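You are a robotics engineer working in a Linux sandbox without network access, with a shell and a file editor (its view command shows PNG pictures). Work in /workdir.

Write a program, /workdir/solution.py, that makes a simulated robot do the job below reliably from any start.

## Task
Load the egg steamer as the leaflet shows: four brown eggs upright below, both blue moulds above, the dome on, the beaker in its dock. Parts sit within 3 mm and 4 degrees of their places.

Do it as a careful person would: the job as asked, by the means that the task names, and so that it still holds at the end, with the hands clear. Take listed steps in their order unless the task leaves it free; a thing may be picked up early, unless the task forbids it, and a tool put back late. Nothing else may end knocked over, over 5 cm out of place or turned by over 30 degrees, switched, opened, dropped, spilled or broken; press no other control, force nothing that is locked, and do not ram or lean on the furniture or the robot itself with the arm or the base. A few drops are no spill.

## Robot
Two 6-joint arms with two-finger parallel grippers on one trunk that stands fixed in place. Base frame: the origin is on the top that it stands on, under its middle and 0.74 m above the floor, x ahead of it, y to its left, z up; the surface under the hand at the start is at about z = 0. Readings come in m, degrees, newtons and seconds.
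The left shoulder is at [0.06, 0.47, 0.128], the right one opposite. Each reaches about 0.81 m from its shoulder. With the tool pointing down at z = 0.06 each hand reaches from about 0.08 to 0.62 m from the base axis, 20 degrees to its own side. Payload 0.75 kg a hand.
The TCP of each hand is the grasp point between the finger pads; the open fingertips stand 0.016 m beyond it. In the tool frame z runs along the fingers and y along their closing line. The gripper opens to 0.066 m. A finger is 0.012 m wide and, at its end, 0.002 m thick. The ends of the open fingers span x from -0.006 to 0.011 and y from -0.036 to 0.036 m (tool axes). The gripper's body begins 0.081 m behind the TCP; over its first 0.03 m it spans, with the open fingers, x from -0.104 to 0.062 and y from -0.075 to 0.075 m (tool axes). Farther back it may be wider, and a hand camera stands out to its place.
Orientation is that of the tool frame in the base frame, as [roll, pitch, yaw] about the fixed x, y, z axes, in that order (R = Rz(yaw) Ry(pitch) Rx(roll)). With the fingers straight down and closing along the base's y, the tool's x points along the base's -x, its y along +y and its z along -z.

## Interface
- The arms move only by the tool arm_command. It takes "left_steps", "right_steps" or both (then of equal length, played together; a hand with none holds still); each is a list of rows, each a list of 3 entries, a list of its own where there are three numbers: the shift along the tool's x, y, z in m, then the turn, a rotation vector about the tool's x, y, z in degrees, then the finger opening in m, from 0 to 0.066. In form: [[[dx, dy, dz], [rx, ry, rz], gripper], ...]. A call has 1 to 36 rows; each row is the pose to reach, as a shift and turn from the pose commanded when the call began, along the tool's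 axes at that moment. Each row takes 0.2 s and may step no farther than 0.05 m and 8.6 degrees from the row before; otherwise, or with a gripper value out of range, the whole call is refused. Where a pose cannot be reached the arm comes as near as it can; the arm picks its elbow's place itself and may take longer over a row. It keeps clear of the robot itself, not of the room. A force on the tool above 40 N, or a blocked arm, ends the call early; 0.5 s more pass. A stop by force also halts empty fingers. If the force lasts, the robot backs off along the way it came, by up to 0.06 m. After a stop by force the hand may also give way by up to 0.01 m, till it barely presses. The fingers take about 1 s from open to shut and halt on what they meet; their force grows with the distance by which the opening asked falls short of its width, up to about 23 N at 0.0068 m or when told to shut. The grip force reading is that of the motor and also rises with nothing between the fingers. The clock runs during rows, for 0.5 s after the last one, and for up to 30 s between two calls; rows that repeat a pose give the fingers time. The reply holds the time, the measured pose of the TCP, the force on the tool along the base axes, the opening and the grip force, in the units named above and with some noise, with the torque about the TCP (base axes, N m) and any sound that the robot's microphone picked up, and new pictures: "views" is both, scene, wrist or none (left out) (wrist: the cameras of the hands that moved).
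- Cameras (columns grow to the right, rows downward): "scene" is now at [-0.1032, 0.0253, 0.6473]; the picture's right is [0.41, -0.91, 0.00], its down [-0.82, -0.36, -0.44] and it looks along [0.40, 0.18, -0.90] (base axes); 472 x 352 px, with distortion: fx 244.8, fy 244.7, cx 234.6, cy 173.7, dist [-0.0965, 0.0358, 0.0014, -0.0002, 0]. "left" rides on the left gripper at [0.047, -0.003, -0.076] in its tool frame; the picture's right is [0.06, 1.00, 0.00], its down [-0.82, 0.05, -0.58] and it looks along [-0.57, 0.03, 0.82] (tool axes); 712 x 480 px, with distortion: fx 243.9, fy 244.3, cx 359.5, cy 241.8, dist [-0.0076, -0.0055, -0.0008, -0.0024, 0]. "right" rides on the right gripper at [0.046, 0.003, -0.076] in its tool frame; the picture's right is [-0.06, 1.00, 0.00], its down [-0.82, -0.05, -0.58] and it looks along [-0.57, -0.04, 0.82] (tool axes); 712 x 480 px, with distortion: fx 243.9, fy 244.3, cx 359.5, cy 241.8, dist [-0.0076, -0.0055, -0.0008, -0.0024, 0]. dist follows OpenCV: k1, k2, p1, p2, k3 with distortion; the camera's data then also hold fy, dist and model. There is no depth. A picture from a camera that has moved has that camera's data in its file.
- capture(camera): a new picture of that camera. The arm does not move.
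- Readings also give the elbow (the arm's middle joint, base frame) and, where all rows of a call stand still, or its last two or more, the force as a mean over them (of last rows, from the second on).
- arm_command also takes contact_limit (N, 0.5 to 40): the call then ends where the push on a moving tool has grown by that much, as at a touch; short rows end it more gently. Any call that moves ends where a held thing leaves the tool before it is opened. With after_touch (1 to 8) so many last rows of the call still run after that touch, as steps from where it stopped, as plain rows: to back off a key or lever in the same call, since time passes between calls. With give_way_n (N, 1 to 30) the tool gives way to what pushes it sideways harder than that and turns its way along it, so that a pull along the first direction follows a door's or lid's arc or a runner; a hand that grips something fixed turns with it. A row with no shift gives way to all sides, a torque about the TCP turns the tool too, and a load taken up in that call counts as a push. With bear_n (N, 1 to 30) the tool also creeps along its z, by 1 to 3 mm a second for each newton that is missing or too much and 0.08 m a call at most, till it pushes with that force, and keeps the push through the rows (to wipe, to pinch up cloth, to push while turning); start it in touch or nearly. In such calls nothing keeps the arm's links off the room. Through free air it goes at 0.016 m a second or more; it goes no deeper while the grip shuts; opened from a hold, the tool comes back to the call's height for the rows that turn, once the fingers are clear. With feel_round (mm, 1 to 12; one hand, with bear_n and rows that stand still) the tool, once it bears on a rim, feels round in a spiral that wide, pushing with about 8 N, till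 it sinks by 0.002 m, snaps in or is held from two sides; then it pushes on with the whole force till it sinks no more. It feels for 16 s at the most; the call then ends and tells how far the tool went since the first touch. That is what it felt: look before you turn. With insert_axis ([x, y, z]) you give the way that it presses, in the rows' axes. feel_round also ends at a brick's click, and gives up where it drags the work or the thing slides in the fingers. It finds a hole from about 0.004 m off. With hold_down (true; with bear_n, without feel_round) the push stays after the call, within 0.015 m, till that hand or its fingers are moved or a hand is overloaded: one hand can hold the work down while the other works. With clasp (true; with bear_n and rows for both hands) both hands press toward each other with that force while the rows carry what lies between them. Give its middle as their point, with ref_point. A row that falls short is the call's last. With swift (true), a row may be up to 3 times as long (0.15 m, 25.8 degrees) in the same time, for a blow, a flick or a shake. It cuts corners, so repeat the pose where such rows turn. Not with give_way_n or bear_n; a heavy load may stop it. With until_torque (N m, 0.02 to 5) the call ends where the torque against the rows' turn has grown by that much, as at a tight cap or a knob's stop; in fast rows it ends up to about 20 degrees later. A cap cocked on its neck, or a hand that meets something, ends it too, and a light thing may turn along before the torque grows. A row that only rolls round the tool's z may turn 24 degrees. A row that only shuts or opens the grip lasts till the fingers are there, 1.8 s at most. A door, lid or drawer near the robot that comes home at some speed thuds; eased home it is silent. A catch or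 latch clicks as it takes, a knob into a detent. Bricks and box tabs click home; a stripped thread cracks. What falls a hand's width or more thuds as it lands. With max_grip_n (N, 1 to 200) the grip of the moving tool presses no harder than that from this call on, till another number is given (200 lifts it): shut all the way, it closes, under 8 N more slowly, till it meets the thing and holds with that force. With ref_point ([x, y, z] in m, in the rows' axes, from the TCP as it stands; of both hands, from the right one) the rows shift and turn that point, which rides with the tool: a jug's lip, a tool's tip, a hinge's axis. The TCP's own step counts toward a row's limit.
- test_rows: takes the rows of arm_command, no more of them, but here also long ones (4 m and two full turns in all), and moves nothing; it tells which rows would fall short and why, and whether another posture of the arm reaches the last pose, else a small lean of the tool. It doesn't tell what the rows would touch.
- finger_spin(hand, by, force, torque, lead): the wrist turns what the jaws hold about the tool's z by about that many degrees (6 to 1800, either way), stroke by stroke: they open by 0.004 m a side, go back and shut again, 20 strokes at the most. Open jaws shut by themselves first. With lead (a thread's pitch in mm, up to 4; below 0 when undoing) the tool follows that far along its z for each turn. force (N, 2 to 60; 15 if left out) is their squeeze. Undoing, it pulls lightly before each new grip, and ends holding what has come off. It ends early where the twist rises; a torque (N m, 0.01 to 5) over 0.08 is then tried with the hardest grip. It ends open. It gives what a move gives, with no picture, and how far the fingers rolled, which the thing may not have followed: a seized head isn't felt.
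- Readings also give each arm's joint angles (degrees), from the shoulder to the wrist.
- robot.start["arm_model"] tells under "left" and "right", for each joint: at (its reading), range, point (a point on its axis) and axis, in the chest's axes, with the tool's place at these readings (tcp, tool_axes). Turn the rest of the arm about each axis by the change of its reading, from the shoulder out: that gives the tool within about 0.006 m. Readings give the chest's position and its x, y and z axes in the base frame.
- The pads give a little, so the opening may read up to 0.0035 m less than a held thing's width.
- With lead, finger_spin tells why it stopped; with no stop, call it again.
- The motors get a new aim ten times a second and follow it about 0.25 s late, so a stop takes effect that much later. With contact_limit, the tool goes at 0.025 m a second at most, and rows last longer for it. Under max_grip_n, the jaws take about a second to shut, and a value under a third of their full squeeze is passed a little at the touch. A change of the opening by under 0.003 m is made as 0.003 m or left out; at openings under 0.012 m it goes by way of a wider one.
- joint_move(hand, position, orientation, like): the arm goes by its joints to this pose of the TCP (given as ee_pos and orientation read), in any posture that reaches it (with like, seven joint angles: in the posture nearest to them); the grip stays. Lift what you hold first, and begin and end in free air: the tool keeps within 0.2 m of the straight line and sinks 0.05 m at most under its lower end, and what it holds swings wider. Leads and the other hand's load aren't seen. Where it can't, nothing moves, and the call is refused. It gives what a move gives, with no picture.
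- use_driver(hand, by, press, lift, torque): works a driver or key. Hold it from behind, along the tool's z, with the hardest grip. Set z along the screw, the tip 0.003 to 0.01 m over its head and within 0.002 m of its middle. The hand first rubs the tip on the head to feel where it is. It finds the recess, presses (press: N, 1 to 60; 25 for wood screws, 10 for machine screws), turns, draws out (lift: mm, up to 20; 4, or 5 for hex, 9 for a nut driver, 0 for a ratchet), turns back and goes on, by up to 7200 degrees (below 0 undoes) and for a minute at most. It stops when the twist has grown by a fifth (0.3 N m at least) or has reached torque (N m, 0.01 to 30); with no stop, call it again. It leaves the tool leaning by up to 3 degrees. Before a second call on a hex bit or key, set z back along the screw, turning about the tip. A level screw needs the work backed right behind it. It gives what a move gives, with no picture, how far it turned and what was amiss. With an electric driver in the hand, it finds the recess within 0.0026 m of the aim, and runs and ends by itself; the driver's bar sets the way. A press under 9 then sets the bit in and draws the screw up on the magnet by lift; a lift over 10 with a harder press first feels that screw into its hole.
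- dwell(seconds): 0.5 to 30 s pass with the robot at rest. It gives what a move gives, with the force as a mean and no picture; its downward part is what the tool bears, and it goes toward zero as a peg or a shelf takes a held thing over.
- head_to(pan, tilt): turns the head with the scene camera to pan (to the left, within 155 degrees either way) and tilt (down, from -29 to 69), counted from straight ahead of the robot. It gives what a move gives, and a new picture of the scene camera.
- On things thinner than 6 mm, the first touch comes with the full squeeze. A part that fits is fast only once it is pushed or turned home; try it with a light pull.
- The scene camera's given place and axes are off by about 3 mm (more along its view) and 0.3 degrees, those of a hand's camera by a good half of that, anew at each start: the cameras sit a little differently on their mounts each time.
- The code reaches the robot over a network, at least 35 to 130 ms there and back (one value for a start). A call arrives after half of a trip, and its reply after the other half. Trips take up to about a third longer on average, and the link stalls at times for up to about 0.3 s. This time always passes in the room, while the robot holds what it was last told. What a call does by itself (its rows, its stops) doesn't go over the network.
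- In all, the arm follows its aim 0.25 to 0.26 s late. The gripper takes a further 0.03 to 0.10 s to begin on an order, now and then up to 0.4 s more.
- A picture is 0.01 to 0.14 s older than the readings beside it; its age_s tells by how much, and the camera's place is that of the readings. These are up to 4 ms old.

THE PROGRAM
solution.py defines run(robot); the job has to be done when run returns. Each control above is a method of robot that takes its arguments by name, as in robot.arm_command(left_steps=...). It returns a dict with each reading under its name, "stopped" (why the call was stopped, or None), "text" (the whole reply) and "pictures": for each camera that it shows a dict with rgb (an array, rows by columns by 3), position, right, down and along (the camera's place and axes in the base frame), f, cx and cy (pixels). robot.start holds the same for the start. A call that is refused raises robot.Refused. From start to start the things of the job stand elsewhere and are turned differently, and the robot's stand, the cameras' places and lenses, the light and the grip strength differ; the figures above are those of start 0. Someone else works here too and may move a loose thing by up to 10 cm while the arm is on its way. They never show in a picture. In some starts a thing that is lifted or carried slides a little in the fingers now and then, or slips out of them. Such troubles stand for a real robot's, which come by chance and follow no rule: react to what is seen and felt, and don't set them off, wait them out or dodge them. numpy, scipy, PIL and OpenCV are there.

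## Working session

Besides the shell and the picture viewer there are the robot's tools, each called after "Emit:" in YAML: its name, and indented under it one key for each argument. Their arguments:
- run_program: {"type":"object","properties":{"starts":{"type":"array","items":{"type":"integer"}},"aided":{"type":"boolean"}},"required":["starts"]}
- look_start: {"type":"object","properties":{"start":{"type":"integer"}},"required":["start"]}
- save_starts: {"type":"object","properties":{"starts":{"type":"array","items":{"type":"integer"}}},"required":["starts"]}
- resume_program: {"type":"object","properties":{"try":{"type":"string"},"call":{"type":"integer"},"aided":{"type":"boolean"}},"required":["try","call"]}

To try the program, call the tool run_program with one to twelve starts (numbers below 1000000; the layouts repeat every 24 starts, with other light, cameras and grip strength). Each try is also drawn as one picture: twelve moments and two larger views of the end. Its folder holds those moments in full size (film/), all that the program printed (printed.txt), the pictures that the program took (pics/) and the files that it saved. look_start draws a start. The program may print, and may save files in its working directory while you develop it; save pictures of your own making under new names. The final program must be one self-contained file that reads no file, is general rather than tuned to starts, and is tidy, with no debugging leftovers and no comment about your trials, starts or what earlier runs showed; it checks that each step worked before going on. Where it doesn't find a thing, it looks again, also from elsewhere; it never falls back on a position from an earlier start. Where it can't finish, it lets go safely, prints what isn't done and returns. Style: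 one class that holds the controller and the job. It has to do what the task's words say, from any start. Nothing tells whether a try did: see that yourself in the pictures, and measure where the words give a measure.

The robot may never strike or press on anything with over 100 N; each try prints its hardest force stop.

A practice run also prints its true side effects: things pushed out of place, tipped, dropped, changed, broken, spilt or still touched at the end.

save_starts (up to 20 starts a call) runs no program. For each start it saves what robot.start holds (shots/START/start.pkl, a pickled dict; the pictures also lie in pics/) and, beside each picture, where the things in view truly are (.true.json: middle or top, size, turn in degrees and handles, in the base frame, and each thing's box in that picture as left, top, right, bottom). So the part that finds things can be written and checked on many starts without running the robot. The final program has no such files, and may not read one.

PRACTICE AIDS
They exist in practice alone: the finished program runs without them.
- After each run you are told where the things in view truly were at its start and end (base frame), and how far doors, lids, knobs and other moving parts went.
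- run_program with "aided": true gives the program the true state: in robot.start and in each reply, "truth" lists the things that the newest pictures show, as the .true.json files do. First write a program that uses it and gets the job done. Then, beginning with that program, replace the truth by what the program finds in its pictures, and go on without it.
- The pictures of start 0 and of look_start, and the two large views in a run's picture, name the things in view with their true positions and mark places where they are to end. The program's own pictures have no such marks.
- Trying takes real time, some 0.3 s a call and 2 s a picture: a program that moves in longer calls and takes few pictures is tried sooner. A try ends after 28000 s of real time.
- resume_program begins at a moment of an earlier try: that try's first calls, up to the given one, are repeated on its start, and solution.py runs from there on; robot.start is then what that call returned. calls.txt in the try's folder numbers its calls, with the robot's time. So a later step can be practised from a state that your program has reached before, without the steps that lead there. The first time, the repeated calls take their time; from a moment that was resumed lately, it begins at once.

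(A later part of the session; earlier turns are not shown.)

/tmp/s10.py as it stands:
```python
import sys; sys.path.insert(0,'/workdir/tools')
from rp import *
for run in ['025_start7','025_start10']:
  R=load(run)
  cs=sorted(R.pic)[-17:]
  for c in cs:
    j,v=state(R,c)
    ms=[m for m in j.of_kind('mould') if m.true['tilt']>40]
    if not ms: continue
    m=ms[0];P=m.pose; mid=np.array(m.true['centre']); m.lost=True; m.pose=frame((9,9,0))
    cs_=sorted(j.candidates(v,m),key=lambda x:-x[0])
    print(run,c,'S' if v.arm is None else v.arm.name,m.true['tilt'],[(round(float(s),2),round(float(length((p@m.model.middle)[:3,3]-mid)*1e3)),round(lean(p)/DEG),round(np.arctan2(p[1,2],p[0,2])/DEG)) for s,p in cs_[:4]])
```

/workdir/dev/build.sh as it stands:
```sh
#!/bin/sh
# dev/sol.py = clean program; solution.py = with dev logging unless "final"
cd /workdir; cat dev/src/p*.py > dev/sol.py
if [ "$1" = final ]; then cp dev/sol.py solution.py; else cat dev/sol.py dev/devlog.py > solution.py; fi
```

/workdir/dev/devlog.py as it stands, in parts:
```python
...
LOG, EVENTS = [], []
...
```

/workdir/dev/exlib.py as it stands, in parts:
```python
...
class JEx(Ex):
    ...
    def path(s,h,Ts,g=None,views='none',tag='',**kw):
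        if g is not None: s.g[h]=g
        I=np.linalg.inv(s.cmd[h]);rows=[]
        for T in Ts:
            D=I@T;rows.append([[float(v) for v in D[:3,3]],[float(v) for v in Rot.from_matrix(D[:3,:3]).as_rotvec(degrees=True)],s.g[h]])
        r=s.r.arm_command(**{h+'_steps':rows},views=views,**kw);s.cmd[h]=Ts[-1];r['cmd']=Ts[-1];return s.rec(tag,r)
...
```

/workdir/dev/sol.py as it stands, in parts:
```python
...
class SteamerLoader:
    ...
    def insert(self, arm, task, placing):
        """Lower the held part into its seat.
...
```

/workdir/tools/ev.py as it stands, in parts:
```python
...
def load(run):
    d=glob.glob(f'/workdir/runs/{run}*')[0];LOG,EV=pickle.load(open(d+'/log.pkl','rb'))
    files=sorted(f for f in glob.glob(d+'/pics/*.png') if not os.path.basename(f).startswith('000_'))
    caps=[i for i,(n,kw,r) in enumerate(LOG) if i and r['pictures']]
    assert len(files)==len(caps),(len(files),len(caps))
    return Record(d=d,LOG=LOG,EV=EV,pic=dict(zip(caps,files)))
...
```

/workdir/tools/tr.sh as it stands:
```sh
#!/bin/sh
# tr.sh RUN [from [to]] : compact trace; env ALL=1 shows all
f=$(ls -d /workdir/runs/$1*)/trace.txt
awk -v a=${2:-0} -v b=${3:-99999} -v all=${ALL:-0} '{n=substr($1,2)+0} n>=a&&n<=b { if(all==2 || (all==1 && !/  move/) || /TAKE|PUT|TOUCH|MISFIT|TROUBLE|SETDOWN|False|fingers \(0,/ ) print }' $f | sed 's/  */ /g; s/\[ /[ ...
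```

```bash
cd /workdir; sed -i 's/j,v=state(R,c)$/j,v=state(R,c); j.tries=1/' /tmp/s10.py; python3 /tmp/s10.py
```

```text
025_start7 685 left 77 [(0.12, 574, 87, 80), (0.11, 570, 83, 93), (0.11, 571, 83, 93), (0.1, 557, 96, 180)]
025_start7 687 left 77 [(0.16, 689, 87, 97), (0.15, 688, 95, -92), (0.14, 680, 81, 95), (0.13, 686, 86, 85)]
025_start7 690 right 77 [(0.12, 507, 90, 94), (0.11, 609, 89, 93), (0.1, 515, 84, 95), (0.1, 512, 86, -91)]
025_start7 692 right 77 [(0.62, 2, 77, 20), (0.6, 2, 77, 20), (0.59, 2, 77, 20), (0.47, 3, 72, 17)]
025_start7 694 right 77 [(0.13, 609, 79, 102), (0.07, 614, 85, 78), (0.07, 600, 90, -151), (0.07, 610, 78, 18)]
025_start7 696 right 77 [(0.11, 627, 96, -80), (0.11, 644, 84, 100), (0.1, 625, 96, -79), (0.09, 606, 87, -109)]
025_start7 698 S 77 [(0.62, 2, 78, 20), (0.6, 2, 78, 20), (0.35, 8, 86, -85), (0.28, 3, 90, 127)]
025_start7 699 S 77 [(0.62, 2, 78, 20), (0.61, 2, 78, 20), (0.35, 8, 86, -85), (0.34, 8, 75, -161)]
025_start7 701 left 77 [(0.11, 511, 79, -104), (0.1, 500, 90, 176), (0.1, 446, 86, 83), (0.1, 494, 78, 174)]
025_start7 703 left 77 [(0.14, 488, 58, 4), (0.11, 489, 95, -90), (0.1, 492, 80, 133), (0.1, 490, 74, 19)]
025_start7 705 left 77 [(0.41, 4, 77, 21), (0.4, 4, 77, 21), (0.23, 4, 72, -90), (0.19, 8, 106, -134)]
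025_start7 707 left 77 [(0.14, 584, 85, 33), (0.12, 561, 92, 86), (0.12, 590, 82, -100), (0.1, 572, 88, -34)]
025_start7 709 left 77 [(0.15, 543, 66, 0), (0.14, 596, 91, -79), (0.13, 572, 82, 95), (0.12, 571, 83, 93)]
025_start7 712 right 77 [(0.11, 517, 83, 94), (0.1, 663, 67, 174), (0.1, 510, 85, 96), (0.1, 661, 86, -101)]
025_start7 714 right 77 [(0.6, 2, 78, 21), (0.6, 2, 77, 20), (0.59, 2, 77, 20), (0.59, 2, 77, 20)]
025_start7 716 right 77 [(0.12, 611, 78, 102), (0.09, 611, 78, 100), (0.08, 607, 69, -95), (0.08, 606, 77, -52)]
025_start7 718 right 77 [(0.11, 607, 84, -104), (0.1, 611, 86, 21), (0.1, 643, 84, 101), (0.09, 603, 79, 25)]
```

```bash
cd /workdir; dev/build.sh; cp -r dev/src dev/src_026; grep -n "^DROP, STOP" solution.py
```

```text
1816:DROP, STOP = {}, None   # HOOKS
```

Emit:
run_program:
  starts: [7,10,17,19,20,21,22,23,5,8]
  aided: true

```text
start 7: the program ran to its end; ended at 581 s after 369 calls; force stops 0; side effects: none; picture: runs/026_start7/film.png
truly, at the start (base frame, m): egg steamer base middle [0.335, 0.249, 0.031], turned -93.0 degrees; water pan middle [0.265, 0.435, 0.01], turned -90.0 degrees; egg rack middle [0.415, 0.448, 0.025], turned -89.0 degrees; brown egg middle [0.246, 0.062, 0.031], turned -85.0 degrees; brown egg middle [0.314, 0.069, 0.031], turned -85.0 degrees; brown egg middle [0.252, -0.006, 0.031], turned -85.0 degrees; brown egg middle [0.057, 0.111, 0.028], turned 175.0 degrees; upper tier middle [0.43, 0.03, 0.045], turned -90.0 degrees; blue egg bite mould middle [0.204, 0.319, 0.015], turned 125.0 degrees; blue egg bite mould middle [0.189, 0.167, 0.015], turned -2.0 degrees; steamer dome middle [0.31, 0.609, 0.034], turned -9.0 degrees; water beaker middle [0.129, 0.238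, 0.03], turned -91.0 degrees; waffle iron base middle [0.382, -0.49, 0.045], turned -90.0 degrees; leaflet middle [0.619, -0.46, 0.133], turned -90.0 degrees; upper waffle plate middle [0.44, -0.305, 0.023], turned -90.0 degrees; lower waffle plate middle [0.305, -0.305, 0.006], turned -90.0 degrees
truly, at the end (base frame, m): egg steamer base middle [0.366, 0.206, 0.031], turned -95.0 degrees; water pan middle [0.367, 0.23, 0.038], turned -95.0 degrees; egg rack middle [0.368, 0.229, 0.075], turned -95.0 degrees; brown egg middle [0.335, 0.198, 0.067], turned -16.0 degrees; brown egg middle [0.394, 0.193, 0.066], turned -5.0 degrees; brown egg middle [0.341, 0.266, 0.066], turned -163.0 degrees; upper tier middle [0.368, 0.23, 0.099], turned -96.0 degrees; blue egg bite mould middle [0.37, 0.265, 0.125], turned 127.0 degrees; blue egg bite mould middle [0.364, 0.194, 0.125], turned 1.0 degrees; steamer dome middle [0.368, 0.229, 0.144], turned -96.0 degrees; water beaker middle [0.359, 0.126, 0.038], turned -118.0 degrees; clamp knob middle [0.21, -0.4, 0.011], turned -90.0 degrees; waffle iron base middle [0.382, -0.49, 0.045], turned -90.0 degrees; pin cap middle [0.205, -0.34, 0.009], turned -90.0 degrees; drip tray middle [0.267, -0.64, 0.01], turned -90.0 degrees; lower waffle plate middle [0.305, -0.305, 0.006], turned -90.0 degrees
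Trouble: the base isn't where it was
Trouble: the egg doesn't sit well
Trouble: the egg doesn't sit well
Trouble: the egg doesn't sit well
Trouble: the mould doesn't sit well
The steamer is loaded.
cpu 94.342273031 calls 370 pictures 134

start 10: the program ran to its end; ended at 413 s after 267 calls; force stops 0; side effects: none; picture: runs/026_start10/film.png
truly, at the start (base frame, m): egg steamer base middle [0.368, 0.238, 0.031], turned -96.0 degrees; water pan middle [0.265, 0.435, 0.01], turned -90.0 degrees; egg rack middle [0.42, 0.44, 0.025], turned -90.0 degrees; brown egg middle [0.221, 0.262, 0.028], turned -22.0 degrees; brown egg middle [0.115, 0.207, 0.028], turned 154.0 degrees; brown egg middle [0.231, 0.011, 0.031], turned -90.0 degrees; brown egg middle [0.299, 0.011, 0.031], turned -90.0 degrees; upper tier middle [0.415, 0.024, 0.045], turned -98.0 degrees; blue egg bite mould middle [0.135, 0.126, 0.015], turned 63.0 degrees; blue egg bite mould middle [0.112, -0.021, 0.015], turned -37.0 degrees; steamer dome middle [0.299, 0.615, 0.034], turned 43.0 degrees; water beaker middle [0.16, 0.382, 0.03], turned 92.0 degrees; waffle iron base middle [0.382, -0.49, 0.045], turned -90.0 degrees; leaflet middle [0.619, -0.46, 0.133], turned -90.0 degrees; upper waffle plate middle [0.44, -0.305, 0.023], turned -90.0 degrees; lower waffle plate middle [0.305, -0.305, 0.006], turned -90.0 degrees
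truly, at the end (base frame, m): egg steamer base middle [0.368, 0.238, 0.031], turned -96.0 degrees; water pan middle [0.37, 0.261, 0.038], turned -96.0 degrees; egg rack middle [0.369, 0.26, 0.075], turned -95.0 degrees; brown egg middle [0.336, 0.229, 0.067], turned -22.0 degrees; brown egg middle [0.396, 0.223, 0.066], turned -163.0 degrees; brown egg middle [0.343, 0.296, 0.067], turned -78.0 degrees; upper tier middle [0.371, 0.26, 0.099], turned -96.0 degrees; blue egg bite mould middle [0.367, 0.224, 0.125], turned 80.0 degrees; blue egg bite mould middle [0.375, 0.295, 0.125], turned -50.0 degrees; steamer dome middle [0.372, 0.26, 0.144], turned -96.0 degrees; water beaker middle [0.36, 0.158, 0.038], turned 63.0 degrees; clamp knob middle [0.21, -0.4, 0.011], turned -90.0 degrees; waffle iron base middle [0.382, -0.49, 0.045], turned -90.0 degrees; pin cap middle [0.205, -0.34, 0.009], turned -90.0 degrees; drip tray middle [0.267, -0.64, 0.01], turned -90.0 degrees; lower waffle plate middle [0.305, -0.305, 0.006], turned -90.0 degrees
The steamer is loaded.
cpu 66.31472419 calls 268 pictures 97

start 17: the program ran to its end; ended at 448 s after 280 calls; force stops 0; side effects: none; picture: runs/026_start17/film.png
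truly, at the start (base frame, m): egg steamer base middle [0.375, 0.237, 0.031], turned -94.0 degrees; water pan middle [0.239, 0.434, 0.01], turned -80.0 degrees; egg rack middle [0.424, 0.441, 0.025], turned -87.0 degrees; brown egg middle [0.111, 0.151, 0.028], turned -105.0 degrees; brown egg middle [0.312, 0.067, 0.031], turned -95.0 degrees; brown egg middle [0.072, 0.073, 0.028], turned 42.0 degrees; brown egg middle [0.038, 0.15, 0.028], turned -116.0 degrees; upper tier middle [0.467, 0.016, 0.045], turned -103.0 degrees; blue egg bite mould middle [0.115, 0.325, 0.015], turned 110.0 degrees; blue egg bite mould middle [0.096, 0.246, 0.015], turned 16.0 degrees; steamer dome middle [0.266, 0.601, 0.034], turned -7.0 degrees; water beaker middle [0.249, 0.194, 0.03], turned 80.0 degrees; waffle iron base middle [0.382, -0.49, 0.045], turned -90.0 degrees; leaflet middle [0.619, -0.46, 0.133], turned -90.0 degrees; upper waffle plate middle [0.44, -0.305, 0.023], turned -90.0 degrees; lower waffle plate middle [0.305, -0.305, 0.006], turned -90.0 degrees
truly, at the end (base frame, m): egg steamer base middle [0.375, 0.237, 0.031], turned -94.0 degrees; water pan middle [0.376, 0.261, 0.038], turned -94.0 degrees; egg rack middle [0.377, 0.26, 0.075], turned -94.0 degrees; brown egg middle [0.405, 0.224, 0.066], turned -49.0 degrees; brown egg middle [0.345, 0.228, 0.067], turned 137.0 degrees; brown egg middle [0.349, 0.295, 0.066], turned -48.0 degrees; upper tier middle [0.377, 0.258, 0.099], turned -94.0 degrees; blue egg bite mould middle [0.375, 0.223, 0.125], turned 129.0 degrees; blue egg bite mould middle [0.38, 0.294, 0.125], turned 35.0 degrees; steamer dome middle [0.378, 0.258, 0.144], turned -94.0 degrees; water beaker middle [0.369, 0.157, 0.038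], turned 85.0 degrees; clamp knob middle [0.21, -0.4, 0.011], turned -90.0 degrees; waffle iron base middle [0.382, -0.49, 0.045], turned -90.0 degrees; pin cap middle [0.205, -0.34, 0.009], turned -90.0 degrees; drip tray middle [0.267, -0.64, 0.01], turned -90.0 degrees; lower waffle plate middle [0.305, -0.305, 0.006], turned -90.0 degrees
The steamer is loaded.
cpu 68.571022101 calls 281 pictures 99

start 19: the program ran to its end; ended at 483 s after 307 calls; force stops 0; side effects: none; picture: runs/026_start19/film.png
truly, at the start (base frame, m): egg steamer base middle [0.366, 0.128, 0.031], turned -94.0 degrees; water pan middle [0.245, 0.359, 0.01], turned -31.0 degrees; egg rack middle [0.413, 0.324, 0.025], turned -91.0 degrees; brown egg middle [0.117, 0.001, 0.028], turned -172.0 degrees; brown egg middle [0.114, 0.242, 0.028], turned -171.0 degrees; brown egg middle [0.148, -0.139, 0.028], turned -117.0 degrees; brown egg middle [0.299, -0.089, 0.031], turned -90.0 degrees; upper tier middle [0.413, -0.088, 0.045], turned -91.0 degrees; blue egg bite mould middle [0.227, 0.217, 0.015], turned -166.0 degrees; blue egg bite mould middle [0.213, 0.072, 0.015], turned 101.0 degrees; steamer dome middle [0.426, 0.503, 0.034], turned 16.0 degrees; water beaker middle [0.22, -0.198, 0.03], turned 10.0 degrees; wooden egg holder middle [0.265, -0.055, 0.01], turned -90.0 degrees; waffle iron top middle [0.344, -0.24, 0.012], turned -90.0 degrees; leaflet middle [0.605, 0.168, 0.133], turned -90.0 degrees; lower waffle plate middle [0.305, -0.405, 0.006], turned -90.0 degrees
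truly, at the end (base frame, m): egg steamer base middle [0.366, 0.128, 0.031], turned -94.0 degrees; egg rack middle [0.369, 0.151, 0.075], turned -94.0 degrees; brown egg middle [0.396, 0.115, 0.067], turned -148.0 degrees; brown egg middle [0.341, 0.187, 0.067], turned -78.0 degrees; brown egg middle [0.336, 0.119, 0.067], turned -63.0 degrees; upper tier middle [0.369, 0.15, 0.099], turned -94.0 degrees; blue egg bite mould middle [0.366, 0.115, 0.125], turned -171.0 degrees; blue egg bite mould middle [0.371, 0.187, 0.125], turned 120.0 degrees; steamer dome middle [0.369, 0.15, 0.144], turned -94.0 degrees; water beaker middle [0.361, 0.048, 0.038], turned 23.0 degrees; clamp knob middle [0.21, -0.5, 0.011], turned -90.0 degrees; pin cap middle [0.205, -0.44, 0.009], turned -90.0 degrees; lower waffle plate middle [0.305, -0.405, 0.006], turned -90.0 degrees; lamp cap middle [0.205, -0.38, 0.008], turned -90.0 degrees; waffle iron base middle [0.382, -0.59, 0.045], turned -90.0 degrees; upper waffle plate middle [0.44, -0.405, 0.023], turned -90.0 degrees
The steamer is loaded.
cpu 75.81487504 calls 308 pictures 113

start 20: the program ran to its end; ended at 410 s after 267 calls; force stops 0; side effects: none; picture: runs/026_start20/film.png
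truly, at the start (base frame, m): egg steamer base middle [0.349, 0.243, 0.031], turned -83.0 degrees; water pan middle [0.24, 0.452, 0.01], turned -82.0 degrees; egg rack middle [0.424, 0.459, 0.025], turned -87.0 degrees; brown egg middle [0.232, 0.058, 0.031], turned -79.0 degrees; brown egg middle [0.051, 0.188, 0.028], turned -51.0 degrees; brown egg middle [0.092, 0.053, 0.028], turned 73.0 degrees; brown egg middle [0.312, 0.004, 0.031], turned -79.0 degrees; upper tier middle [0.438, 0.014, 0.045], turned -87.0 degrees; blue egg bite mould middle [0.15, 0.223, 0.015], turned -82.0 degrees; blue egg bite mould middle [0.118, 0.324, 0.015], turned -50.0 degrees; steamer dome middle [0.268, 0.619, 0.034], turned 8.0 degrees; water beaker middle [0.169, 0.155, 0.03], turned 16.0 degrees; waffle iron base middle [0.382, -0.49, 0.045], turned -90.0 degrees; leaflet middle [0.619, -0.46, 0.133], turned -90.0 degrees; upper waffle plate middle [0.44, -0.305, 0.023], turned -90.0 degrees; lower waffle plate middle [0.305, -0.305, 0.006], turned -90.0 degrees
truly, at the end (base frame, m): egg steamer base middle [0.349, 0.243, 0.031], turned -83.0 degrees; water pan middle [0.347, 0.266, 0.038], turned -83.0 degrees; egg rack middle [0.347, 0.267, 0.075], turned -83.0 degrees; brown egg middle [0.313, 0.297, 0.066], turned -38.0 degrees; brown egg middle [0.381, 0.236, 0.066], turned 6.0 degrees; brown egg middle [0.321, 0.229, 0.067], turned -51.0 degrees; upper tier middle [0.347, 0.265, 0.099], turned -83.0 degrees; blue egg bite mould middle [0.352, 0.229, 0.125], turned -53.0 degrees; blue egg bite mould middle [0.344, 0.3, 0.125], turned -28.0 degrees; steamer dome middle [0.348, 0.265, 0.144], turned -83.0 degrees; water beaker middle [0.36, 0.164, 0.038], turned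 17.0 degrees; clamp knob middle [0.21, -0.4, 0.011], turned -90.0 degrees; waffle iron base middle [0.382, -0.49, 0.045], turned -90.0 degrees; pin cap middle [0.205, -0.34, 0.009], turned -90.0 degrees; drip tray middle [0.267, -0.64, 0.01], turned -90.0 degrees; lower waffle plate middle [0.305, -0.305, 0.006], turned -90.0 degrees
The steamer is loaded.
cpu 66.973245111 calls 268 pictures 101

start 21: the program ran to its end; ended at 527 s after 330 calls; force stops 0; side effects: none; picture: runs/026_start21/film.png
truly, at the start (base frame, m): egg steamer base middle [0.36, 0.134, 0.031], turned -100.0 degrees; water pan middle [0.255, 0.328, 0.01], turned -91.0 degrees; egg rack middle [0.42, 0.34, 0.025], turned -90.0 degrees; brown egg middle [0.07, 0.095, 0.028], turned 120.0 degrees; brown egg middle [0.131, 0.283, 0.028], turned -104.0 degrees; brown egg middle [0.154, -0.045, 0.028], turned -6.0 degrees; brown egg middle [0.318, -0.102, 0.031], turned -84.0 degrees; upper tier middle [0.43, -0.07, 0.045], turned -90.0 degrees; blue egg bite mould middle [0.225, 0.212, 0.015], turned -94.0 degrees; blue egg bite mould middle [0.23, 0.135, 0.015], turned -90.0 degrees; steamer dome middle [0.343, 0.533, 0.034], turned -8.0 degrees; water beaker middle [0.149, 0.189, 0.03], turned -140.0 degrees; wooden egg holder middle [0.281, -0.072, 0.01], turned -84.0 degrees; waffle iron top middle [0.344, -0.24, 0.012], turned -90.0 degrees; leaflet middle [0.604, 0.16, 0.133], turned -90.0 degrees; lamp cap middle [0.205, -0.38, 0.008], turned -90.0 degrees
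truly, at the end (base frame, m): egg steamer base middle [0.399, 0.129, 0.031], turned -101.0 degrees; egg rack middle [0.403, 0.153, 0.075], turned -101.0 degrees; brown egg middle [0.381, 0.192, 0.066], turned -76.0 degrees; brown egg middle [0.427, 0.114, 0.066], turned 57.0 degrees; brown egg middle [0.368, 0.125, 0.067], turned -118.0 degrees; upper tier middle [0.404, 0.152, 0.099], turned -101.0 degrees; blue egg bite mould middle [0.41, 0.188, 0.125], turned -88.0 degrees; blue egg bite mould middle [0.396, 0.117, 0.125], turned -93.0 degrees; steamer dome middle [0.403, 0.151, 0.144], turned -101.0 degrees; water beaker middle [0.385, 0.05, 0.038], turned -8.0 degrees; clamp knob middle [0.21, -0.5, 0.011], turned -90.0 degrees; pin cap middle [0.205, -0.44, 0.009], turned -90.0 degrees; lamp cap middle [0.205, -0.38, 0.008], turned -90.0 degrees; lower waffle plate middle [0.305, -0.405, 0.006], turned -90.0 degrees; waffle iron base middle [0.382, -0.59, 0.045], turned -90.0 degrees; upper waffle plate middle [0.44, -0.405, 0.023], turned -90.0 degrees
Trouble: the egg doesn't sit well
Trouble: the egg doesn't sit well
Trouble: the base isn't where it was
Trouble: the left arm was stopped: stopped in row 4 (left hand): the held thing left the tool; the commanded pose is now the measured one
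The steamer is loaded.
cpu 94.90157729100001 calls 331 pictures 123

start 22: the program ran to its end; ended at 441 s after 274 calls; force stops 0; side effects: none; picture: runs/026_start22/film.png
truly, at the start (base frame, m): egg steamer base middle [0.378, 0.193, 0.031], turned -7.0 degrees; water pan middle [0.235, 0.373, 0.01], turned -96.0 degrees; egg rack middle [0.409, 0.383, 0.025], turned -94.0 degrees; brown egg middle [0.172, -0.137, 0.028], turned -91.0 degrees; brown egg middle [0.291, 0.005, 0.031], turned -87.0 degrees; brown egg middle [0.227, -0.066, 0.031], turned -87.0 degrees; brown egg middle [0.295, -0.063, 0.031], turned -87.0 degrees; upper tier middle [0.411, -0.041, 0.045], turned -93.0 degrees; blue egg bite mould middle [0.123, 0.002, 0.015], turned -8.0 degrees; blue egg bite mould middle [0.147, 0.089, 0.015], turned -125.0 degrees; steamer dome middle [0.278, 0.555, 0.034], turned -81.0 degrees; water beaker middle [0.16, 0.214, 0.03], turned -87.0 degrees; waffle iron top middle [0.344, -0.19, 0.012], turned -90.0 degrees; wooden egg holder middle [0.259, -0.03, 0.01], turned -87.0 degrees; leaflet middle [0.604, 0.21, 0.133], turned -90.0 degrees; lower waffle plate middle [0.305, -0.355, 0.006], turned -90.0 degrees
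truly, at the end (base frame, m): egg steamer base middle [0.378, 0.193, 0.031], turned -7.0 degrees; egg rack middle [0.356, 0.196, 0.075], turned 173.0 degrees; brown egg middle [0.319, 0.171, 0.067], turned -83.0 degrees; brown egg middle [0.387, 0.163, 0.066], turned -74.0 degrees; brown egg middle [0.326, 0.23, 0.066], turned -74.0 degrees; brown egg middle [0.394, 0.222, 0.066], turned -74.0 degrees; upper tier middle [0.357, 0.196, 0.099], turned -7.0 degrees; blue egg bite mould middle [0.392, 0.192, 0.125], turned 30.0 degrees; blue egg bite mould middle [0.321, 0.2, 0.125], turned -93.0 degrees; steamer dome middle [0.357, 0.196, 0.144], turned 173.0 degrees; water beaker middle [0.458, 0.184, 0.038], turned 163.0 degrees; clamp knob middle [0.21, -0.45, 0.011], turned -90.0 degrees; pin cap middle [0.205, -0.39, 0.009], turned -90.0 degrees; waffle iron base middle [0.382, -0.54, 0.045], turned -90.0 degrees; lower waffle plate middle [0.305, -0.355, 0.006], turned -90.0 degrees; lamp cap middle [0.205, -0.33, 0.008], turned -90.0 degrees
The steamer is loaded.
cpu 65.641768205 calls 275 pictures 97

start 23: the program ran to its end; ended at 435 s after 277 calls; force stops 0; side effects: none; picture: runs/026_start23/film.png
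truly, at the start (base frame, m): egg steamer base middle [0.334, 0.134, 0.031], turned -163.0 degrees; water pan middle [0.219, 0.329, 0.01], turned -159.0 degrees; egg rack middle [0.389, 0.333, 0.025], turned -95.0 degrees; brown egg middle [0.225, -0.032, 0.031], turned -89.0 degrees; brown egg middle [0.153, 0.014, 0.028], turned -10.0 degrees; brown egg middle [0.117, -0.116, 0.028], turned 165.0 degrees; brown egg middle [0.294, -0.099, 0.031], turned -89.0 degrees; upper tier middle [0.433, -0.072, 0.045], turned -88.0 degrees; blue egg bite mould middle [0.142, 0.109, 0.015], turned -43.0 degrees; blue egg bite mould middle [0.144, 0.2, 0.015], turned 95.0 degrees; steamer dome middle [0.382, 0.515, 0.034], turned -133.0 degrees; water beaker middle [0.199, -0.199, 0.03], turned -164.0 degrees; wooden egg holder middle [0.26, -0.065, 0.01], turned -89.0 degrees; leaflet middle [0.614, 0.144, 0.133], turned -89.0 degrees; waffle iron top middle [0.344, -0.24, 0.012], turned -90.0 degrees; lamp cap middle [0.205, -0.38, 0.008], turned -90.0 degrees
truly, at the end (base frame, m): egg steamer base middle [0.334, 0.134, 0.031], turned -163.0 degrees; egg rack middle [0.356, 0.141, 0.075], turned -162.0 degrees; brown egg middle [0.398, 0.123, 0.066], turned -52.0 degrees; brown egg middle [0.315, 0.159, 0.066], turned 18.0 degrees; brown egg middle [0.333, 0.102, 0.067], turned -145.0 degrees; brown egg middle [0.379, 0.18, 0.066], turned -93.0 degrees; upper tier middle [0.356, 0.14, 0.099], turned -163.0 degrees; blue egg bite mould middle [0.391, 0.151, 0.125], turned 10.0 degrees; blue egg bite mould middle [0.322, 0.13, 0.125], turned 156.0 degrees; steamer dome middle [0.356, 0.14, 0.144], turned -163.0 degrees; water beaker middle [0.258, 0.11, 0.038],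 turned 163.0 degrees; clamp knob middle [0.21, -0.5, 0.011], turned -90.0 degrees; pin cap middle [0.205, -0.44, 0.009], turned -90.0 degrees; lower waffle plate middle [0.305, -0.405, 0.006], turned -90.0 degrees; lamp cap middle [0.205, -0.38, 0.008], turned -90.0 degrees; waffle iron base middle [0.382, -0.59, 0.045], turned -90.0 degrees
The steamer is loaded.
cpu 69.433183709 calls 278 pictures 100

start 5: the program ran to its end; ended at 404 s after 242 calls; force stops 0; side effects: es dome is still touched; picture: runs/026_start5/film.png
truly, at the start (base frame, m): egg steamer base middle [0.349, 0.238, 0.031], turned -88.0 degrees; water pan middle [0.254, 0.446, 0.01], turned 72.0 degrees; egg rack middle [0.419, 0.447, 0.025], turned -90.0 degrees; brown egg middle [0.223, 0.183, 0.028], turned -158.0 degrees; brown egg middle [0.149, -0.049, 0.028], turned -29.0 degrees; brown egg middle [0.231, 0.011, 0.031], turned -90.0 degrees; brown egg middle [0.299, 0.011, 0.031], turned -90.0 degrees; upper tier middle [0.546, 0.046, 0.045], turned -84.0 degrees; blue egg bite mould middle [0.103, 0.261, 0.015], turned 178.0 degrees; blue egg bite mould middle [0.213, 0.264, 0.015], turned -14.0 degrees; steamer dome middle [0.295, 0.61, 0.034], turned 4.0 degrees; water beaker middle [0.151, 0.072, 0.03], turned 164.0 degrees; waffle iron base middle [0.382, -0.49, 0.045], turned -90.0 degrees; leaflet middle [0.619, -0.46, 0.133], turned -90.0 degrees; upper waffle plate middle [0.44, -0.305, 0.023], turned -90.0 degrees; lower waffle plate middle [0.305, -0.305, 0.006], turned -90.0 degrees
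truly, at the end (base frame, m): egg steamer base middle [0.349, 0.238, 0.031], turned -88.0 degrees; egg rack middle [0.348, 0.261, 0.075], turned -88.0 degrees; brown egg middle [0.319, 0.226, 0.067], turned 123.0 degrees; brown egg middle [0.317, 0.294, 0.067], turned 12.0 degrees; upper tier middle [0.347, 0.261, 0.099], turned -87.0 degrees; blue egg bite mould middle [0.349, 0.224, 0.125], turned -155.0 degrees; blue egg bite mould middle [0.345, 0.297, 0.125], turned -33.0 degrees; steamer dome middle [0.346, 0.261, 0.144], turned -86.0 degrees; water beaker middle [0.151, 0.072, 0.03], turned 164.0 degrees; clamp knob middle [0.21, -0.4, 0.011], turned -90.0 degrees; waffle iron base middle [0.382, -0.49, 0.045], turned -90.0 degrees; wooden egg holder middle [0.264, 0.045, 0.01], turned -90.0 degrees; pin cap middle [0.205, -0.34, 0.009], turned -90.0 degrees; leaflet middle [0.619, 0.362, 0.133], turned -90.0 degrees; drip tray middle [0.267, -0.64, 0.01], turned -90.0 degrees; lower waffle plate middle [0.305, -0.305, 0.006], turned -90.0 degrees
Trouble: the egg isn't where it was
Traceback (most recent call last):
  File "solution.py", line 1982, in run
    job.run()
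    ~~~~~~~^^
  File "solution.py", line 1792, in run
    if not self.attempt(self.work_on, self.steps_left()[0]):
           ~~~~~~~~~~~~^^^^^^^^^^^^^^^^^^^^^^^^^^^^^^^^^^^^
  File "solution.py", line 1904, in attempt
    return super().attempt(traced, *a)
           ~~~~~~~~~~~~~~~^^^^^^^^^^^^
  File "solution.py", line 1770, in attempt
    action(*arguments)
    ~~~~~~^^^^^^^^^^^^
  File "solution.py", line 1900, in traced
    action(*a)
    ~~~~~~^^^^
  File "solution.py", line 1748, in work_on
    self.deliver(next(arm for arm in self.arms if arm.held), task)
    ~~~~~~~~~~~~^^^^^^^^^^^^^^^^^^^^^^^^^^^^^^^^^^^^^^^^^^^^^^^^^^
  File "solution.py", line 1969, in deliver
    super().deliver(arm, task)
    ~~~~~~~~~~~~~~~^^^^^^^^^^^
  File "solution.py", line 1717, in deliver
    self.put_in(arm, task, placing)
    ~~~~~~~~~~~^^^^^^^^^^^^^^^^^^^^
  File "solution.py", line 1940, in put_in
    return super().put_in(arm, task, placing)
           ~~~~~~~~~~~~~~^^^^^^^^^^^^^^^^^^^^
  File "solution.py", line 1672, in put_in
    self.insert(arm, task, placing)
    ~~~~~~~~~~~^^^^^^^^^^^^^^^^^^^^
  File "solution.py", line 1660, in insert
    self.feel_round(arm)
    ~~~~~~~~~~~~~~~^^^^^
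  File "solution.py", line 1935, in feel_round
    s.say('TOUCH feel', LOG[-1][2]['stopped'][30:90], [l for l in LOG[-1][2]['text'].split('\n') if 'first touch' in l])
                        ~~~~~~~~~~~~~~~~~~~~~^^^^^^^
TypeError: 'NoneType' object is not subscriptable

cpu 68.511686326 calls 243 pictures 91

start 8: the program ran to its end; ended at 493 s after 302 calls; force stops 0; side effects: none; picture: runs/026_start8/film.png
truly, at the start (base frame, m): egg steamer base middle [0.349, 0.232, 0.031], turned -93.0 degrees; water pan middle [0.223, 0.439, 0.01], turned 93.0 degrees; egg rack middle [0.42, 0.44, 0.025], turned -90.0 degrees; brown egg middle [0.228, 0.19, 0.028], turned 94.0 degrees; brown egg middle [0.299, 0.079, 0.031], turned -90.0 degrees; brown egg middle [0.06, 0.123, 0.028], turned 8.0 degrees; brown egg middle [0.138, 0.064, 0.028], turned -22.0 degrees; upper tier middle [0.431, 0.029, 0.045], turned -89.0 degrees; blue egg bite mould middle [0.199, 0.267, 0.015], turned 5.0 degrees; blue egg bite mould middle [0.143, -0.03, 0.015], turned -171.0 degrees; steamer dome middle [0.357, 0.616, 0.034], turned 143.0 degrees; water beaker middle [0.123, 0.184, 0.03], turned -59.0 degrees; waffle iron base middle [0.382, -0.49, 0.045], turned -90.0 degrees; leaflet middle [0.619, -0.46, 0.133], turned -90.0 degrees; upper waffle plate middle [0.44, -0.305, 0.023], turned -90.0 degrees; lower waffle plate middle [0.305, -0.305, 0.006], turned -90.0 degrees
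truly, at the end (base frame, m): egg steamer base middle [0.349, 0.232, 0.031], turned -93.0 degrees; water pan middle [0.351, 0.253, 0.038], turned 87.0 degrees; egg rack middle [0.351, 0.255, 0.075], turned -93.0 degrees; brown egg middle [0.319, 0.223, 0.066], turned -70.0 degrees; brown egg middle [0.379, 0.22, 0.067], turned 55.0 degrees; brown egg middle [0.323, 0.291, 0.066], turned 20.0 degrees; upper tier middle [0.351, 0.253, 0.099], turned -93.0 degrees; blue egg bite mould middle [0.353, 0.289, 0.125], turned 11.0 degrees; blue egg bite mould middle [0.35, 0.217, 0.125], turned -152.0 degrees; steamer dome middle [0.352, 0.253, 0.144], turned 87.0 degrees; water beaker middle [0.344, 0.151, 0.038], turned -69.0 degrees; clamp knob middle [0.21, -0.4, 0.011], turned -90.0 degrees; waffle iron base middle [0.382, -0.49, 0.045], turned -90.0 degrees; pin cap middle [0.205, -0.34, 0.009], turned -90.0 degrees; drip tray middle [0.267, -0.64, 0.01], turned -90.0 degrees; lower waffle plate middle [0.305, -0.305, 0.006], turned -90.0 degrees
Trouble: the base isn't found
Trouble: the egg doesn't sit well
The steamer is loaded.
cpu 102.457010931 calls 303 pictures 116
```

```bash
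cd /workdir; grep -n TROUBLE runs/026_start{21,7,8,5}/trace.txt | cut -c1-130; echo; C=160 ALL=1 tools/tr.sh 026_start5 225 | grep -v "see l base"
```

```text
runs/026_start21/trace.txt:170:[105 t178] TROUBLE the egg doesn't sit well
runs/026_start21/trace.txt:288:[174 t281] TROUBLE the egg doesn't sit well
runs/026_start21/trace.txt:349:[209 t328] TROUBLE the base isn't where it was
runs/026_start21/trace.txt:402:[246 t403] TROUBLE the left arm was stopped: stopped in row 4 (left hand): the held thing left the 
runs/026_start7/trace.txt:22:[7 t24] TROUBLE the base isn't where it was
runs/026_start7/trace.txt:143:[88 t154] TROUBLE the egg doesn't sit well
runs/026_start7/trace.txt:227:[137 t229] TROUBLE the egg doesn't sit well
runs/026_start7/trace.txt:271:[160 t263] TROUBLE the egg doesn't sit well
runs/026_start7/trace.txt:469:[281 t450] TROUBLE the mould doesn't sit well
runs/026_start8/trace.txt:75:[23 t81] TROUBLE the base isn't found
runs/026_start8/trace.txt:222:[119 t228] TROUBLE the egg doesn't sit well
runs/026_start5/trace.txt:140:[87 t145] TROUBLE the egg isn't where it was
runs/026_start5/trace.txt:392:[242 t404] TROUBLE 'NoneType' object is not subscriptable

[225 t360] CHOOSE dome left 0.02 cpu 0.2
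[227 t366] see l dome True n166 m0.65 s8 [1.2 2.7 -0.6 0.2 -0.1 0.7] | true [295. 610. 34.] tilt 0 est-true [0.8 4.1 -0.5]
[229 t369] see l dome True n164 m0.67 s1 [0.3 0.3 -0.2 0.1 -0.1 0.1] | true [295. 610. 34.] tilt 0 est-true [0.7 4. -0.5]
[229 t369] TAKE left dome [295.7 613.9 0.] joints [31.4 -6.1 130. -0. 56.2 -18.2] lean 0
[231 t372] fingers (0, 200) gap 0.0269 32.3
[233 t374] see l dome* True n118 m0.79 s0 [-0.2 0.5 0.2 0.3 0.1 0.2] | true [294. 611. 63.] tilt 0 est-true [0.8 3.4 0.1]
[233 t374] PUT left dome 0 0.0 0 effort 0.0 joints [-35.7 0.5 99.8 0.5 79.7 6.5]
[235 t380] see l tier True n144 m0.86 s1 [0.4 0.2 0. -0.1 -0.2 0.1] | true [349. 261. 99.] tilt 0 est-true [2.4 1.8 -0.6]
[237 t383] see l tier None | true [349. 261. 99.] tilt 0 est-true [2.4 1.8 -0.6]
[237 t383] see l dome* True n120 m0.76 s25 n117 m0.75 s1 [0.2 -0. -3.5 -0. -0.2 2.] | true [347. 260. 159.] tilt 0 est-true [3.6 2.2 1.]
[240 t386] TOUCH 9.7
[241 t386] see l tier None | true [349. 261. 99.] tilt 0 est-true [2.4 1.8 -0.6]
[241 t386] see l dome* True n116 m0.80 s2 [-1. 0.5 0.2 0.6 1. -0.2] | true [349. 259. 149.] tilt 1 est-true [3.4 2.3 1.1]
[241 t386] MISFIT dome* [1.7 6.9 1.2 0.3] [-2.1 -0.9 6.9 0.2 1.2] | true [349. 259. 149.] tilt 1 est-true [3.4 2.3 1.1]
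[242 t404] TROUBLE 'NoneType' object is not subscriptable
[242 t404] left errors [0.1, 0.49, -0.2, 1.29, 0.11, -1.3] [0.0, -0.02, -0.04, -0.28, -0.11, 0.0] [0.3 2.6 -0.9 0. 0. 0.] [[0.0, 0.11, 0.1, 0.33, 0.3, 0.3], [0.
[242 t404] right errors [0.0, 0.0, 0.0, 0.0, 0.0, 0.0] [0.0, 0.0, 0.0, 0.0, 0.0, 0.0] [0. 0. 0. 0. 0. 0.] [[0.0, 0.09, 0.11, 0.3, 0.3, 0.3], [0.16, 0.31, 0.19, 
```

```bash
cd /workdir; python3 - <<'E'
import sys; sys.path.insert(0,'/workdir/tools')
from ev import *
R=load('026_start5'); print(R.LOG[-1][2]['text'][:900])
E
C=170 ALL=2 tools/tr.sh 026_start21 200 212; echo; C=170 ALL=2 tools/tr.sh 026_start21 238 256 | grep -v "see l base"
```

```text
t: 403.9
left_ee_pos: [0.344, 0.2606, 0.1783]
left_orientation: [178.8, 0.1, 136.6]
left_force: [1.9, -0.5, 4.3]
left_mean force: [-0.43, 0.69, 5.71]
left_torque: [-0.51, 0.12, 0.0]
left_finger_gap: 0.0269
left_finger_force: 31.6
left_joint angles: [37.1, -0.6, 0.0, 100.3, -1.2, 80.1, -6.2]
left_elbow: [0.1051, 0.436, 0.429]
right_ee_pos: [0.249, -0.469, 0.2692]
right_orientation: [-179.9, -0.1, -179.9]
right_force: [0.3, 0.0, -1.0]
right_mean force: [0.03, 0.03, 0.01]
right_torque: [0.02, 0.0, 0.0]
right_finger_gap: 0.0661
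right_finger_force: 0.1
right_joint angles: [0.4, -31.4, 0.0, 111.1, -0.1, 100.5, 0.2]
right_elbow: [-0.046, -0.471, 0.4149]
left joints allow a turn about the tool's z of: [170.0, -180.0]
the left tool went since the first touch: [-0.0033, 0.0009, -0.0059]
chest position: [-0.0001, -0.0, 0.1281]
chest axes: [[1.0, 0.0, 0.0], [0.0, 1.0, 0.0], [0.0, 0.0, 1.0]]
head pan
[200 t314] see l tier True n314 m0.92 s27 n314 m0.92 s3 [0.6 5.7 1.7 0.2 0.2 -0.5] | true [430. -70. 45.] tilt 0 est-true [-6. 0.7 -0.5]
[201 t316] move l [422.7 -67.8 121.5] miss [-1.4 -0.6 -1.8] [0.1 0.1 0.1] F [7.7, -11.0, 1.4]
[202 t316] see l tier True n297 m0.90 s1 [0. 0.3 0.7 0.3 0.1 -0.] | true [430. -70. 45.] tilt 0 est-true [-6. 0.8 -0.5]
[202 t316] TAKE left tier [423.9 -69.2 0.] joints [-58. 45. 53.4 8. 52.6 -16.2] lean 30
[203 t318] move l [422.6 -67.8 81.5] miss [-1.5 -1.9 -0.2] [-0. 0.3 0.] F [-0.4, -0.4, 2.4]
[204 t319] move l [422.6 -67.8 81.5] miss [0. -1.2 -1.5] [-0. 0.1 0.] F [7.2, -11.1, -0.5]
[205 t321] fingers (0, 200) gap 0.0128 33.0
[206 t322] move l [422.9 -68.4 110.7] miss [-0.4 0.5 -2.9] [0.1 0.2 -0.] F [0.6, -2.8, -4.5]
[207 t322] see l tier* True n186 m0.77 s1 [0.6 0.8 0.2 0.2 0.1 0.] | true [429. -70. 72.] tilt 0 est-true [-5.6 0.5 0.5]
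[207 t322] PUT left tier 0 0.0 0 effort 0.39 joints [-39.9 5.4 107. -12.1 39. 23.2]
[208 t328] move l [237.2 153.5 171.5] miss [-0.2 0.5 -0.9] [-0.1 0.1 -0.3] F [0.7, -0.1, 2.0]
[209 t328] see l rack True n21 m0.96 s22 [0.5 0.3 6. -0.7 -0.7 -0.] | true [403. 153. 75.] tilt 0 est-true [-5.4 0.5 0.4]
[209 t328] see l tier* True n186 m0.79 s0 [0.2 0.1 0.1 -0. -0. 0.] | true [243. 152. 134.] tilt 0 est-true [-6.1 0.9 -2.5]
[209 t328] see l base False n98 m0.38 s32 n94 m0.53 s7 [-0.5 2.2 -2.6 0.7 0.1 -0.1] 
[209 t328] TROUBLE the base isn't where it was
[210 t328] search S base False [398.1 152.5 -0.1] 79 [0.31, 0.31, 0.22]
[211 t337] move l [250. 469.9 270.] miss [-2.1 0.3 0.7] [0.1 0. -0.1] F [1.3, -0.5, -0.1]
[212 t337] search S base True [408.1 160.4 0.] -12 [0.43, 0.43, 0.34]
[212 t337] PUT left tier 0 0.0 0 effort 0.91 joints [-54.1 20.6 84.9 31.1 75.3 -95.3]

[238 t392] move l [223.8 135.6 62.8] miss [-0. 0.7 0.2] [-0.1 0.1 0.1] F [0.8, -0.9, -4.7]
[239 t392] see l mould* True n46 m0.85 s1 [0.4 -1. -2. -0.8 -0. -0.] | true [229. 135. 45.] tilt 0 est-true [-5.6 1. -0.2]
[239 t392] PUT left mould 0 0.0 0 effort 0.01 joints [-46.6 26.7 68.6 -0.2 85.5 17.]
[240 t397] move l [441.8 117.7 176.5] miss [2.5 0.2 -0.3] [-0.1 -0.1 -0.2] F [9.2, -9.6, 2.2]
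[241 t397] see l tier True n190 m0.90 s1 [0.6 -0.6 0.2 -0.5 -0.1 0.] | true [403. 152. 99.] tilt 0 est-true [-4.9 1.9 -1.9]
[242 t398] move l [391.7 117.9 161.5] miss [-0.3 -0.7 -0.5] [0. 0.3 -0.] F [6.7, -7.9, 1.7]
[243 t398] see l tier True n212 m0.93 s0 [0.2 -0.1 0.2 0.1 -0. -0.] | true [403. 152. 99.] tilt 0 est-true [-4.9 1.9 -1.9]
[243 t398] see l mould* True n46 m0.79 s1 [0.6 -0.6 -1.6 0.2 -0.3 0.1] | true [395. 115. 144.] tilt 1 est-true [-4.1 2.1 -1.2]
[244 t400] move l [391.7 118. 149.7] miss [0.3 0.5 0.8] [0. -0.1 -0.] F [6.2, -7.1, 0.4]
[245 t401] move l [391.7 118. 145.1] miss [0.1 0.3 0.3] [0.1 0. -0.1] F [-0.3, 0.9, 1.4]
[246 t403] move l [391.7 118. 139.2] miss [-1. 1.3 -2.1] [0.2 0.2 -0.1] F [-3.3, 4.8, -2.0]
[246 t403] TROUBLE the left arm was stopped: stopped in row 4 (left hand): the held thing left the tool; the commanded pose is now the measured one
[247 t405] move l [390.7 119.3 182.2] miss [0.7 0.1 -3.6] [0.2 -0. 0.2] F [1.7, -1.2, -3.7]
[248 t405] PUT left mould 0 0.0 0 effort 0.01 joints [-46.6 26.6 68.8 -0.2 85.4 17.1]
[249 t407] move l [441.7 118. 176.8] miss [-1.1 0.2 0.2] [0.2 0.3 0.1] F [-7.6, 6.7, -4.3]
[250 t407] see l tier True n194 m0.91 s1 [-0.3 -0.2 -0.6 -0.3 -0. -0.] | true [403. 152. 99.] tilt 0 est-true [-4.9 1.9 -1.9]
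[251 t409] move l [391.6 118.1 161.8] miss [0.4 -1.3 -0.1] [-0.1 -0.1 -0.2] F [7.4, -7.0, 0.2]
[252 t409] see l tier True n210 m0.91 s0 [0.2 0.4 -0. 0.1 -0. 0.] | true [403. 152. 99.] tilt 0 est-true [-4.9 1.9 -1.8]
[252 t409] see l mould* True n40 m0.81 s29 n40 m0.88 s1 [1.5 -2.5 2.7 -3. -2. -0.9] | true [396. 114. 149.] tilt 1 est-true [-3.4 1. -3.1]
[253 t410] move l [391.2 119. 147.4] miss [0.8 -0. 1.2] [-0.1 0.1 0.3] F [-4.8, 6.9, -2.5]
[254 t412] move l [391.2 119. 143.1] miss [1.1 0.9 0.] [-0.1 -0.2 0.] F [7.6, -7.7, 0.3]
[255 t413] move l [391.2 119. 136.9] miss [0.9 0.8 0.6] [-0. -0.1 -0.] F [1.6, -0.3, 4.6]
[255 t413] TOUCH 0.6
[256 t413] see l tier True n213 m0.88 s1 [0.2 0.1 0.1 0.1 0. 0.1] | true [403. 152. 99.] tilt 0 est-true [-4.9 1.9 -1.8]
[256 t413] see l mould* True n40 m0.85 s2 [0.8 -0.7 0.2 -1.5 -1.5 -0.5] | true [396. 118. 125.] tilt 1 est-true [-3.8 0.2 -3.4]
[256 t413] MISFIT mould* [0.8 0.7 1.5 0.] [1.1 -0.5 -1.8 -1. -1.1] | true [396. 118. 125.] tilt 1 est-true [-3.8 0.2 -3.4]
```

```bash
cd /workdir; for r in 026_start7 026_start21 026_start8; do echo $r; C=150 tools/tr.sh $r | grep -B3 -A2 "sit well" | grep -v "fingers\|TOUCH"; done; C=120 ALL=1 tools/tr.sh 026_start8 0 30 | grep "base\|TROUBLE"
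```

```text
026_start7
[82 t144] MISFIT egg* [0.2 0.8 0. 0.] [-0.3 0. 0.8 0. 0.] | true [342. 265. 68.] tilt 1 est-true [0.2 -2.3 -1.]
[88 t154] MISFIT egg [0.4 0.2 3.6 0.] [-1.1 0.9 -0.4 2.5 2.7] | true [343. 265. 66.] tilt 5 est-true [-0. -1.9 -0.2]
[88 t154] TROUBLE the egg doesn't sit well
[93 t164] TAKE left egg [341.6 261.6 38.3] joints [-33.5 6.2 112.4 -4.9 62.7 -10.8] lean 5
--
[131 t219] MISFIT egg* [0.2 0.3 0.1 0.] [-0. -0.2 -0.8 0.1 0.] | true [395. 192. 67.] tilt 0 est-true [0.6 -2.6 -1.6]
[137 t229] MISFIT egg [0.1 0.2 3.8 0.] [0. 1.9 -0.4 3.8 0.1] | true [395. 192. 67.] tilt 1 est-true [0.5 -2.3 -1.2]
[137 t229] TROUBLE the egg doesn't sit well
[142 t237] TAKE left egg [393.9 189.9 37.8] joints [-39. 22.2 88.7 -2. 72.2 -25.2] lean 4
--
[154 t252] MISFIT egg* [1.2 0.3 0.2 0.] [-0.9 0.7 -0.6 -0.1 0.1] | true [334. 199. 67.] tilt 3 est-true [0.8 -2.6 -1.]
[160 t263] MISFIT egg [0.8 0.5 3.9 0.] [-0.5 -1.1 -1.1 -3.8 1.2] | true [335. 198. 67.] tilt 4 est-true [-0.3 -2.4 -1.5]
[160 t263] TROUBLE the egg doesn't sit well
[166 t284] TAKE left egg [336.9 194.8 38.8] joints [-45.5 9.3 108. 1.4 58.7 87.9] lean 4
--
[277 t445] MISFIT mould* [1.4 0.4 1.9 0.] [0.7 -0.7 -0.9 1.8 0.7] | true [364. 194. 127.] tilt 8 est-true [2.4 -3.8 -3.3]
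[281 t450] MISFIT mould [0.3 0.1 6.9 0.] [1.2 0.9 -0.1 4.5 -5.2] | true [364. 194. 127.] tilt 8 est-true [1.8 -3. -2.7]
[281 t450] TROUBLE the mould doesn't sit well
[286 t456] TAKE left mould [364.3 192.2 109.3] joints [-42.9 17.6 83.2 0.9 86.7 14.9] lean 8
026_start21
[99 t168] MISFIT egg* [1. 0.7 0.1 0.] [-0.9 0.5 0.7 0.1 -0.1] | true [367. 125. 68.] tilt 1 est-true [-4.9 0.5 -1.1]
[105 t178] MISFIT egg [1.2 0.5 9.7 0.] [3.9 0.2 0.9 -1.6 -9.6] | true [367. 124. 67.] tilt 12 est-true [-5.5 0.8 -0.3]
[105 t178] TROUBLE the egg doesn't sit well
[110 t186] TAKE left egg [363.2 129.1 39.2] joints [-52.6 27.2 80.9 8.5 77. 24.1] lean 10
--
[168 t271] MISFIT egg* [2. 0.8 0.3 0.] [0.7 -2. 0.8 -0.1 -0.3] | true [367. 124. 68.] tilt 1 est-true [-4.5 -0.1 -0.8]
[174 t281] MISFIT egg [0.1 0.3 9.1 0.] [2.3 -3.9 0.6 -8. -4.4] | true [367. 125. 67.] tilt 10 est-true [-5.1 0.7 -0.4]
[174 t281] TROUBLE the egg doesn't sit well
[179 t286] TAKE left egg [366.2 127.2 39.] joints [-52.9 21.6 90. 9.8 65.5 -83.] lean 10
026_start8
[113 t218] MISFIT egg* [0.2 0.4 0.7 0.] [0.1 0. 0.4 0.4 -0.5] | true [379. 218. 66.] tilt 3 est-true [-2.4 -2.6 0.4]
[119 t228] MISFIT egg [0.6 0.2 3.1 0.] [0.8 0.6 -0.4 1.6 -2.7] | true [379. 218. 66.] tilt 3 est-true [-2.2 -2.9 -0.4]
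[119 t228] TROUBLE the egg doesn't sit well
[124 t237] TAKE left egg [376. 216.2 38.] joints [-39.4 16.6 97.4 1.2 68.7 15.1] lean 3
[4 t6] search S base False [9000. 9000. 0.] 0 [0.26, 0.17, 0.15]
[5 t6] search S base False [9000. 9000. 0.] 0 [0.37, 0.27, 0.26]
[7 t26] search l base False [9000. 9000. 0.] 0 [0.09, 0.07, 0.07]
[9 t33] search l base False [9000. 9000. 0.] 0 [0.33, 0.27, 0.23]
[11 t42] search l base False [9000. 9000. 0.] 0 [0.07, 0.04, 0.03]
[13 t49] search l base False [9000. 9000. 0.] 0 [0.12, 0.08, 0.06]
[16 t57] search r base False [9000. 9000. 0.] 0 [0.12, 0.1, 0.08]
[18 t62] search r base False [9000. 9000. 0.] 0 [0.14, 0.1, 0.09]
[20 t70] search r base False [9000. 9000. 0.] 0 [0.11, 0.11, 0.09]
[22 t75] search r base False [9000. 9000. 0.] 0 [0.08, 0.07, 0.06]
[23 t81] TROUBLE the base isn't found
[24 t81] search S base True [350.1 252.9 0.] -93 [0.37, 0.29, 0.29]
[26 t89] see l base True n354 m0.67 s0 [2.5 1.3 0.4 0.1 -0. -0.5] 
[28 t95] see l base True n422 m0.72 s10 [3.9 -2.3 -0.5 -0.1 -0.1 0.] 
[30 t102] see l base True n428 m0.73 s2 [-1.1 -0.5 -0.6 0.1 -0. -0.] 
```

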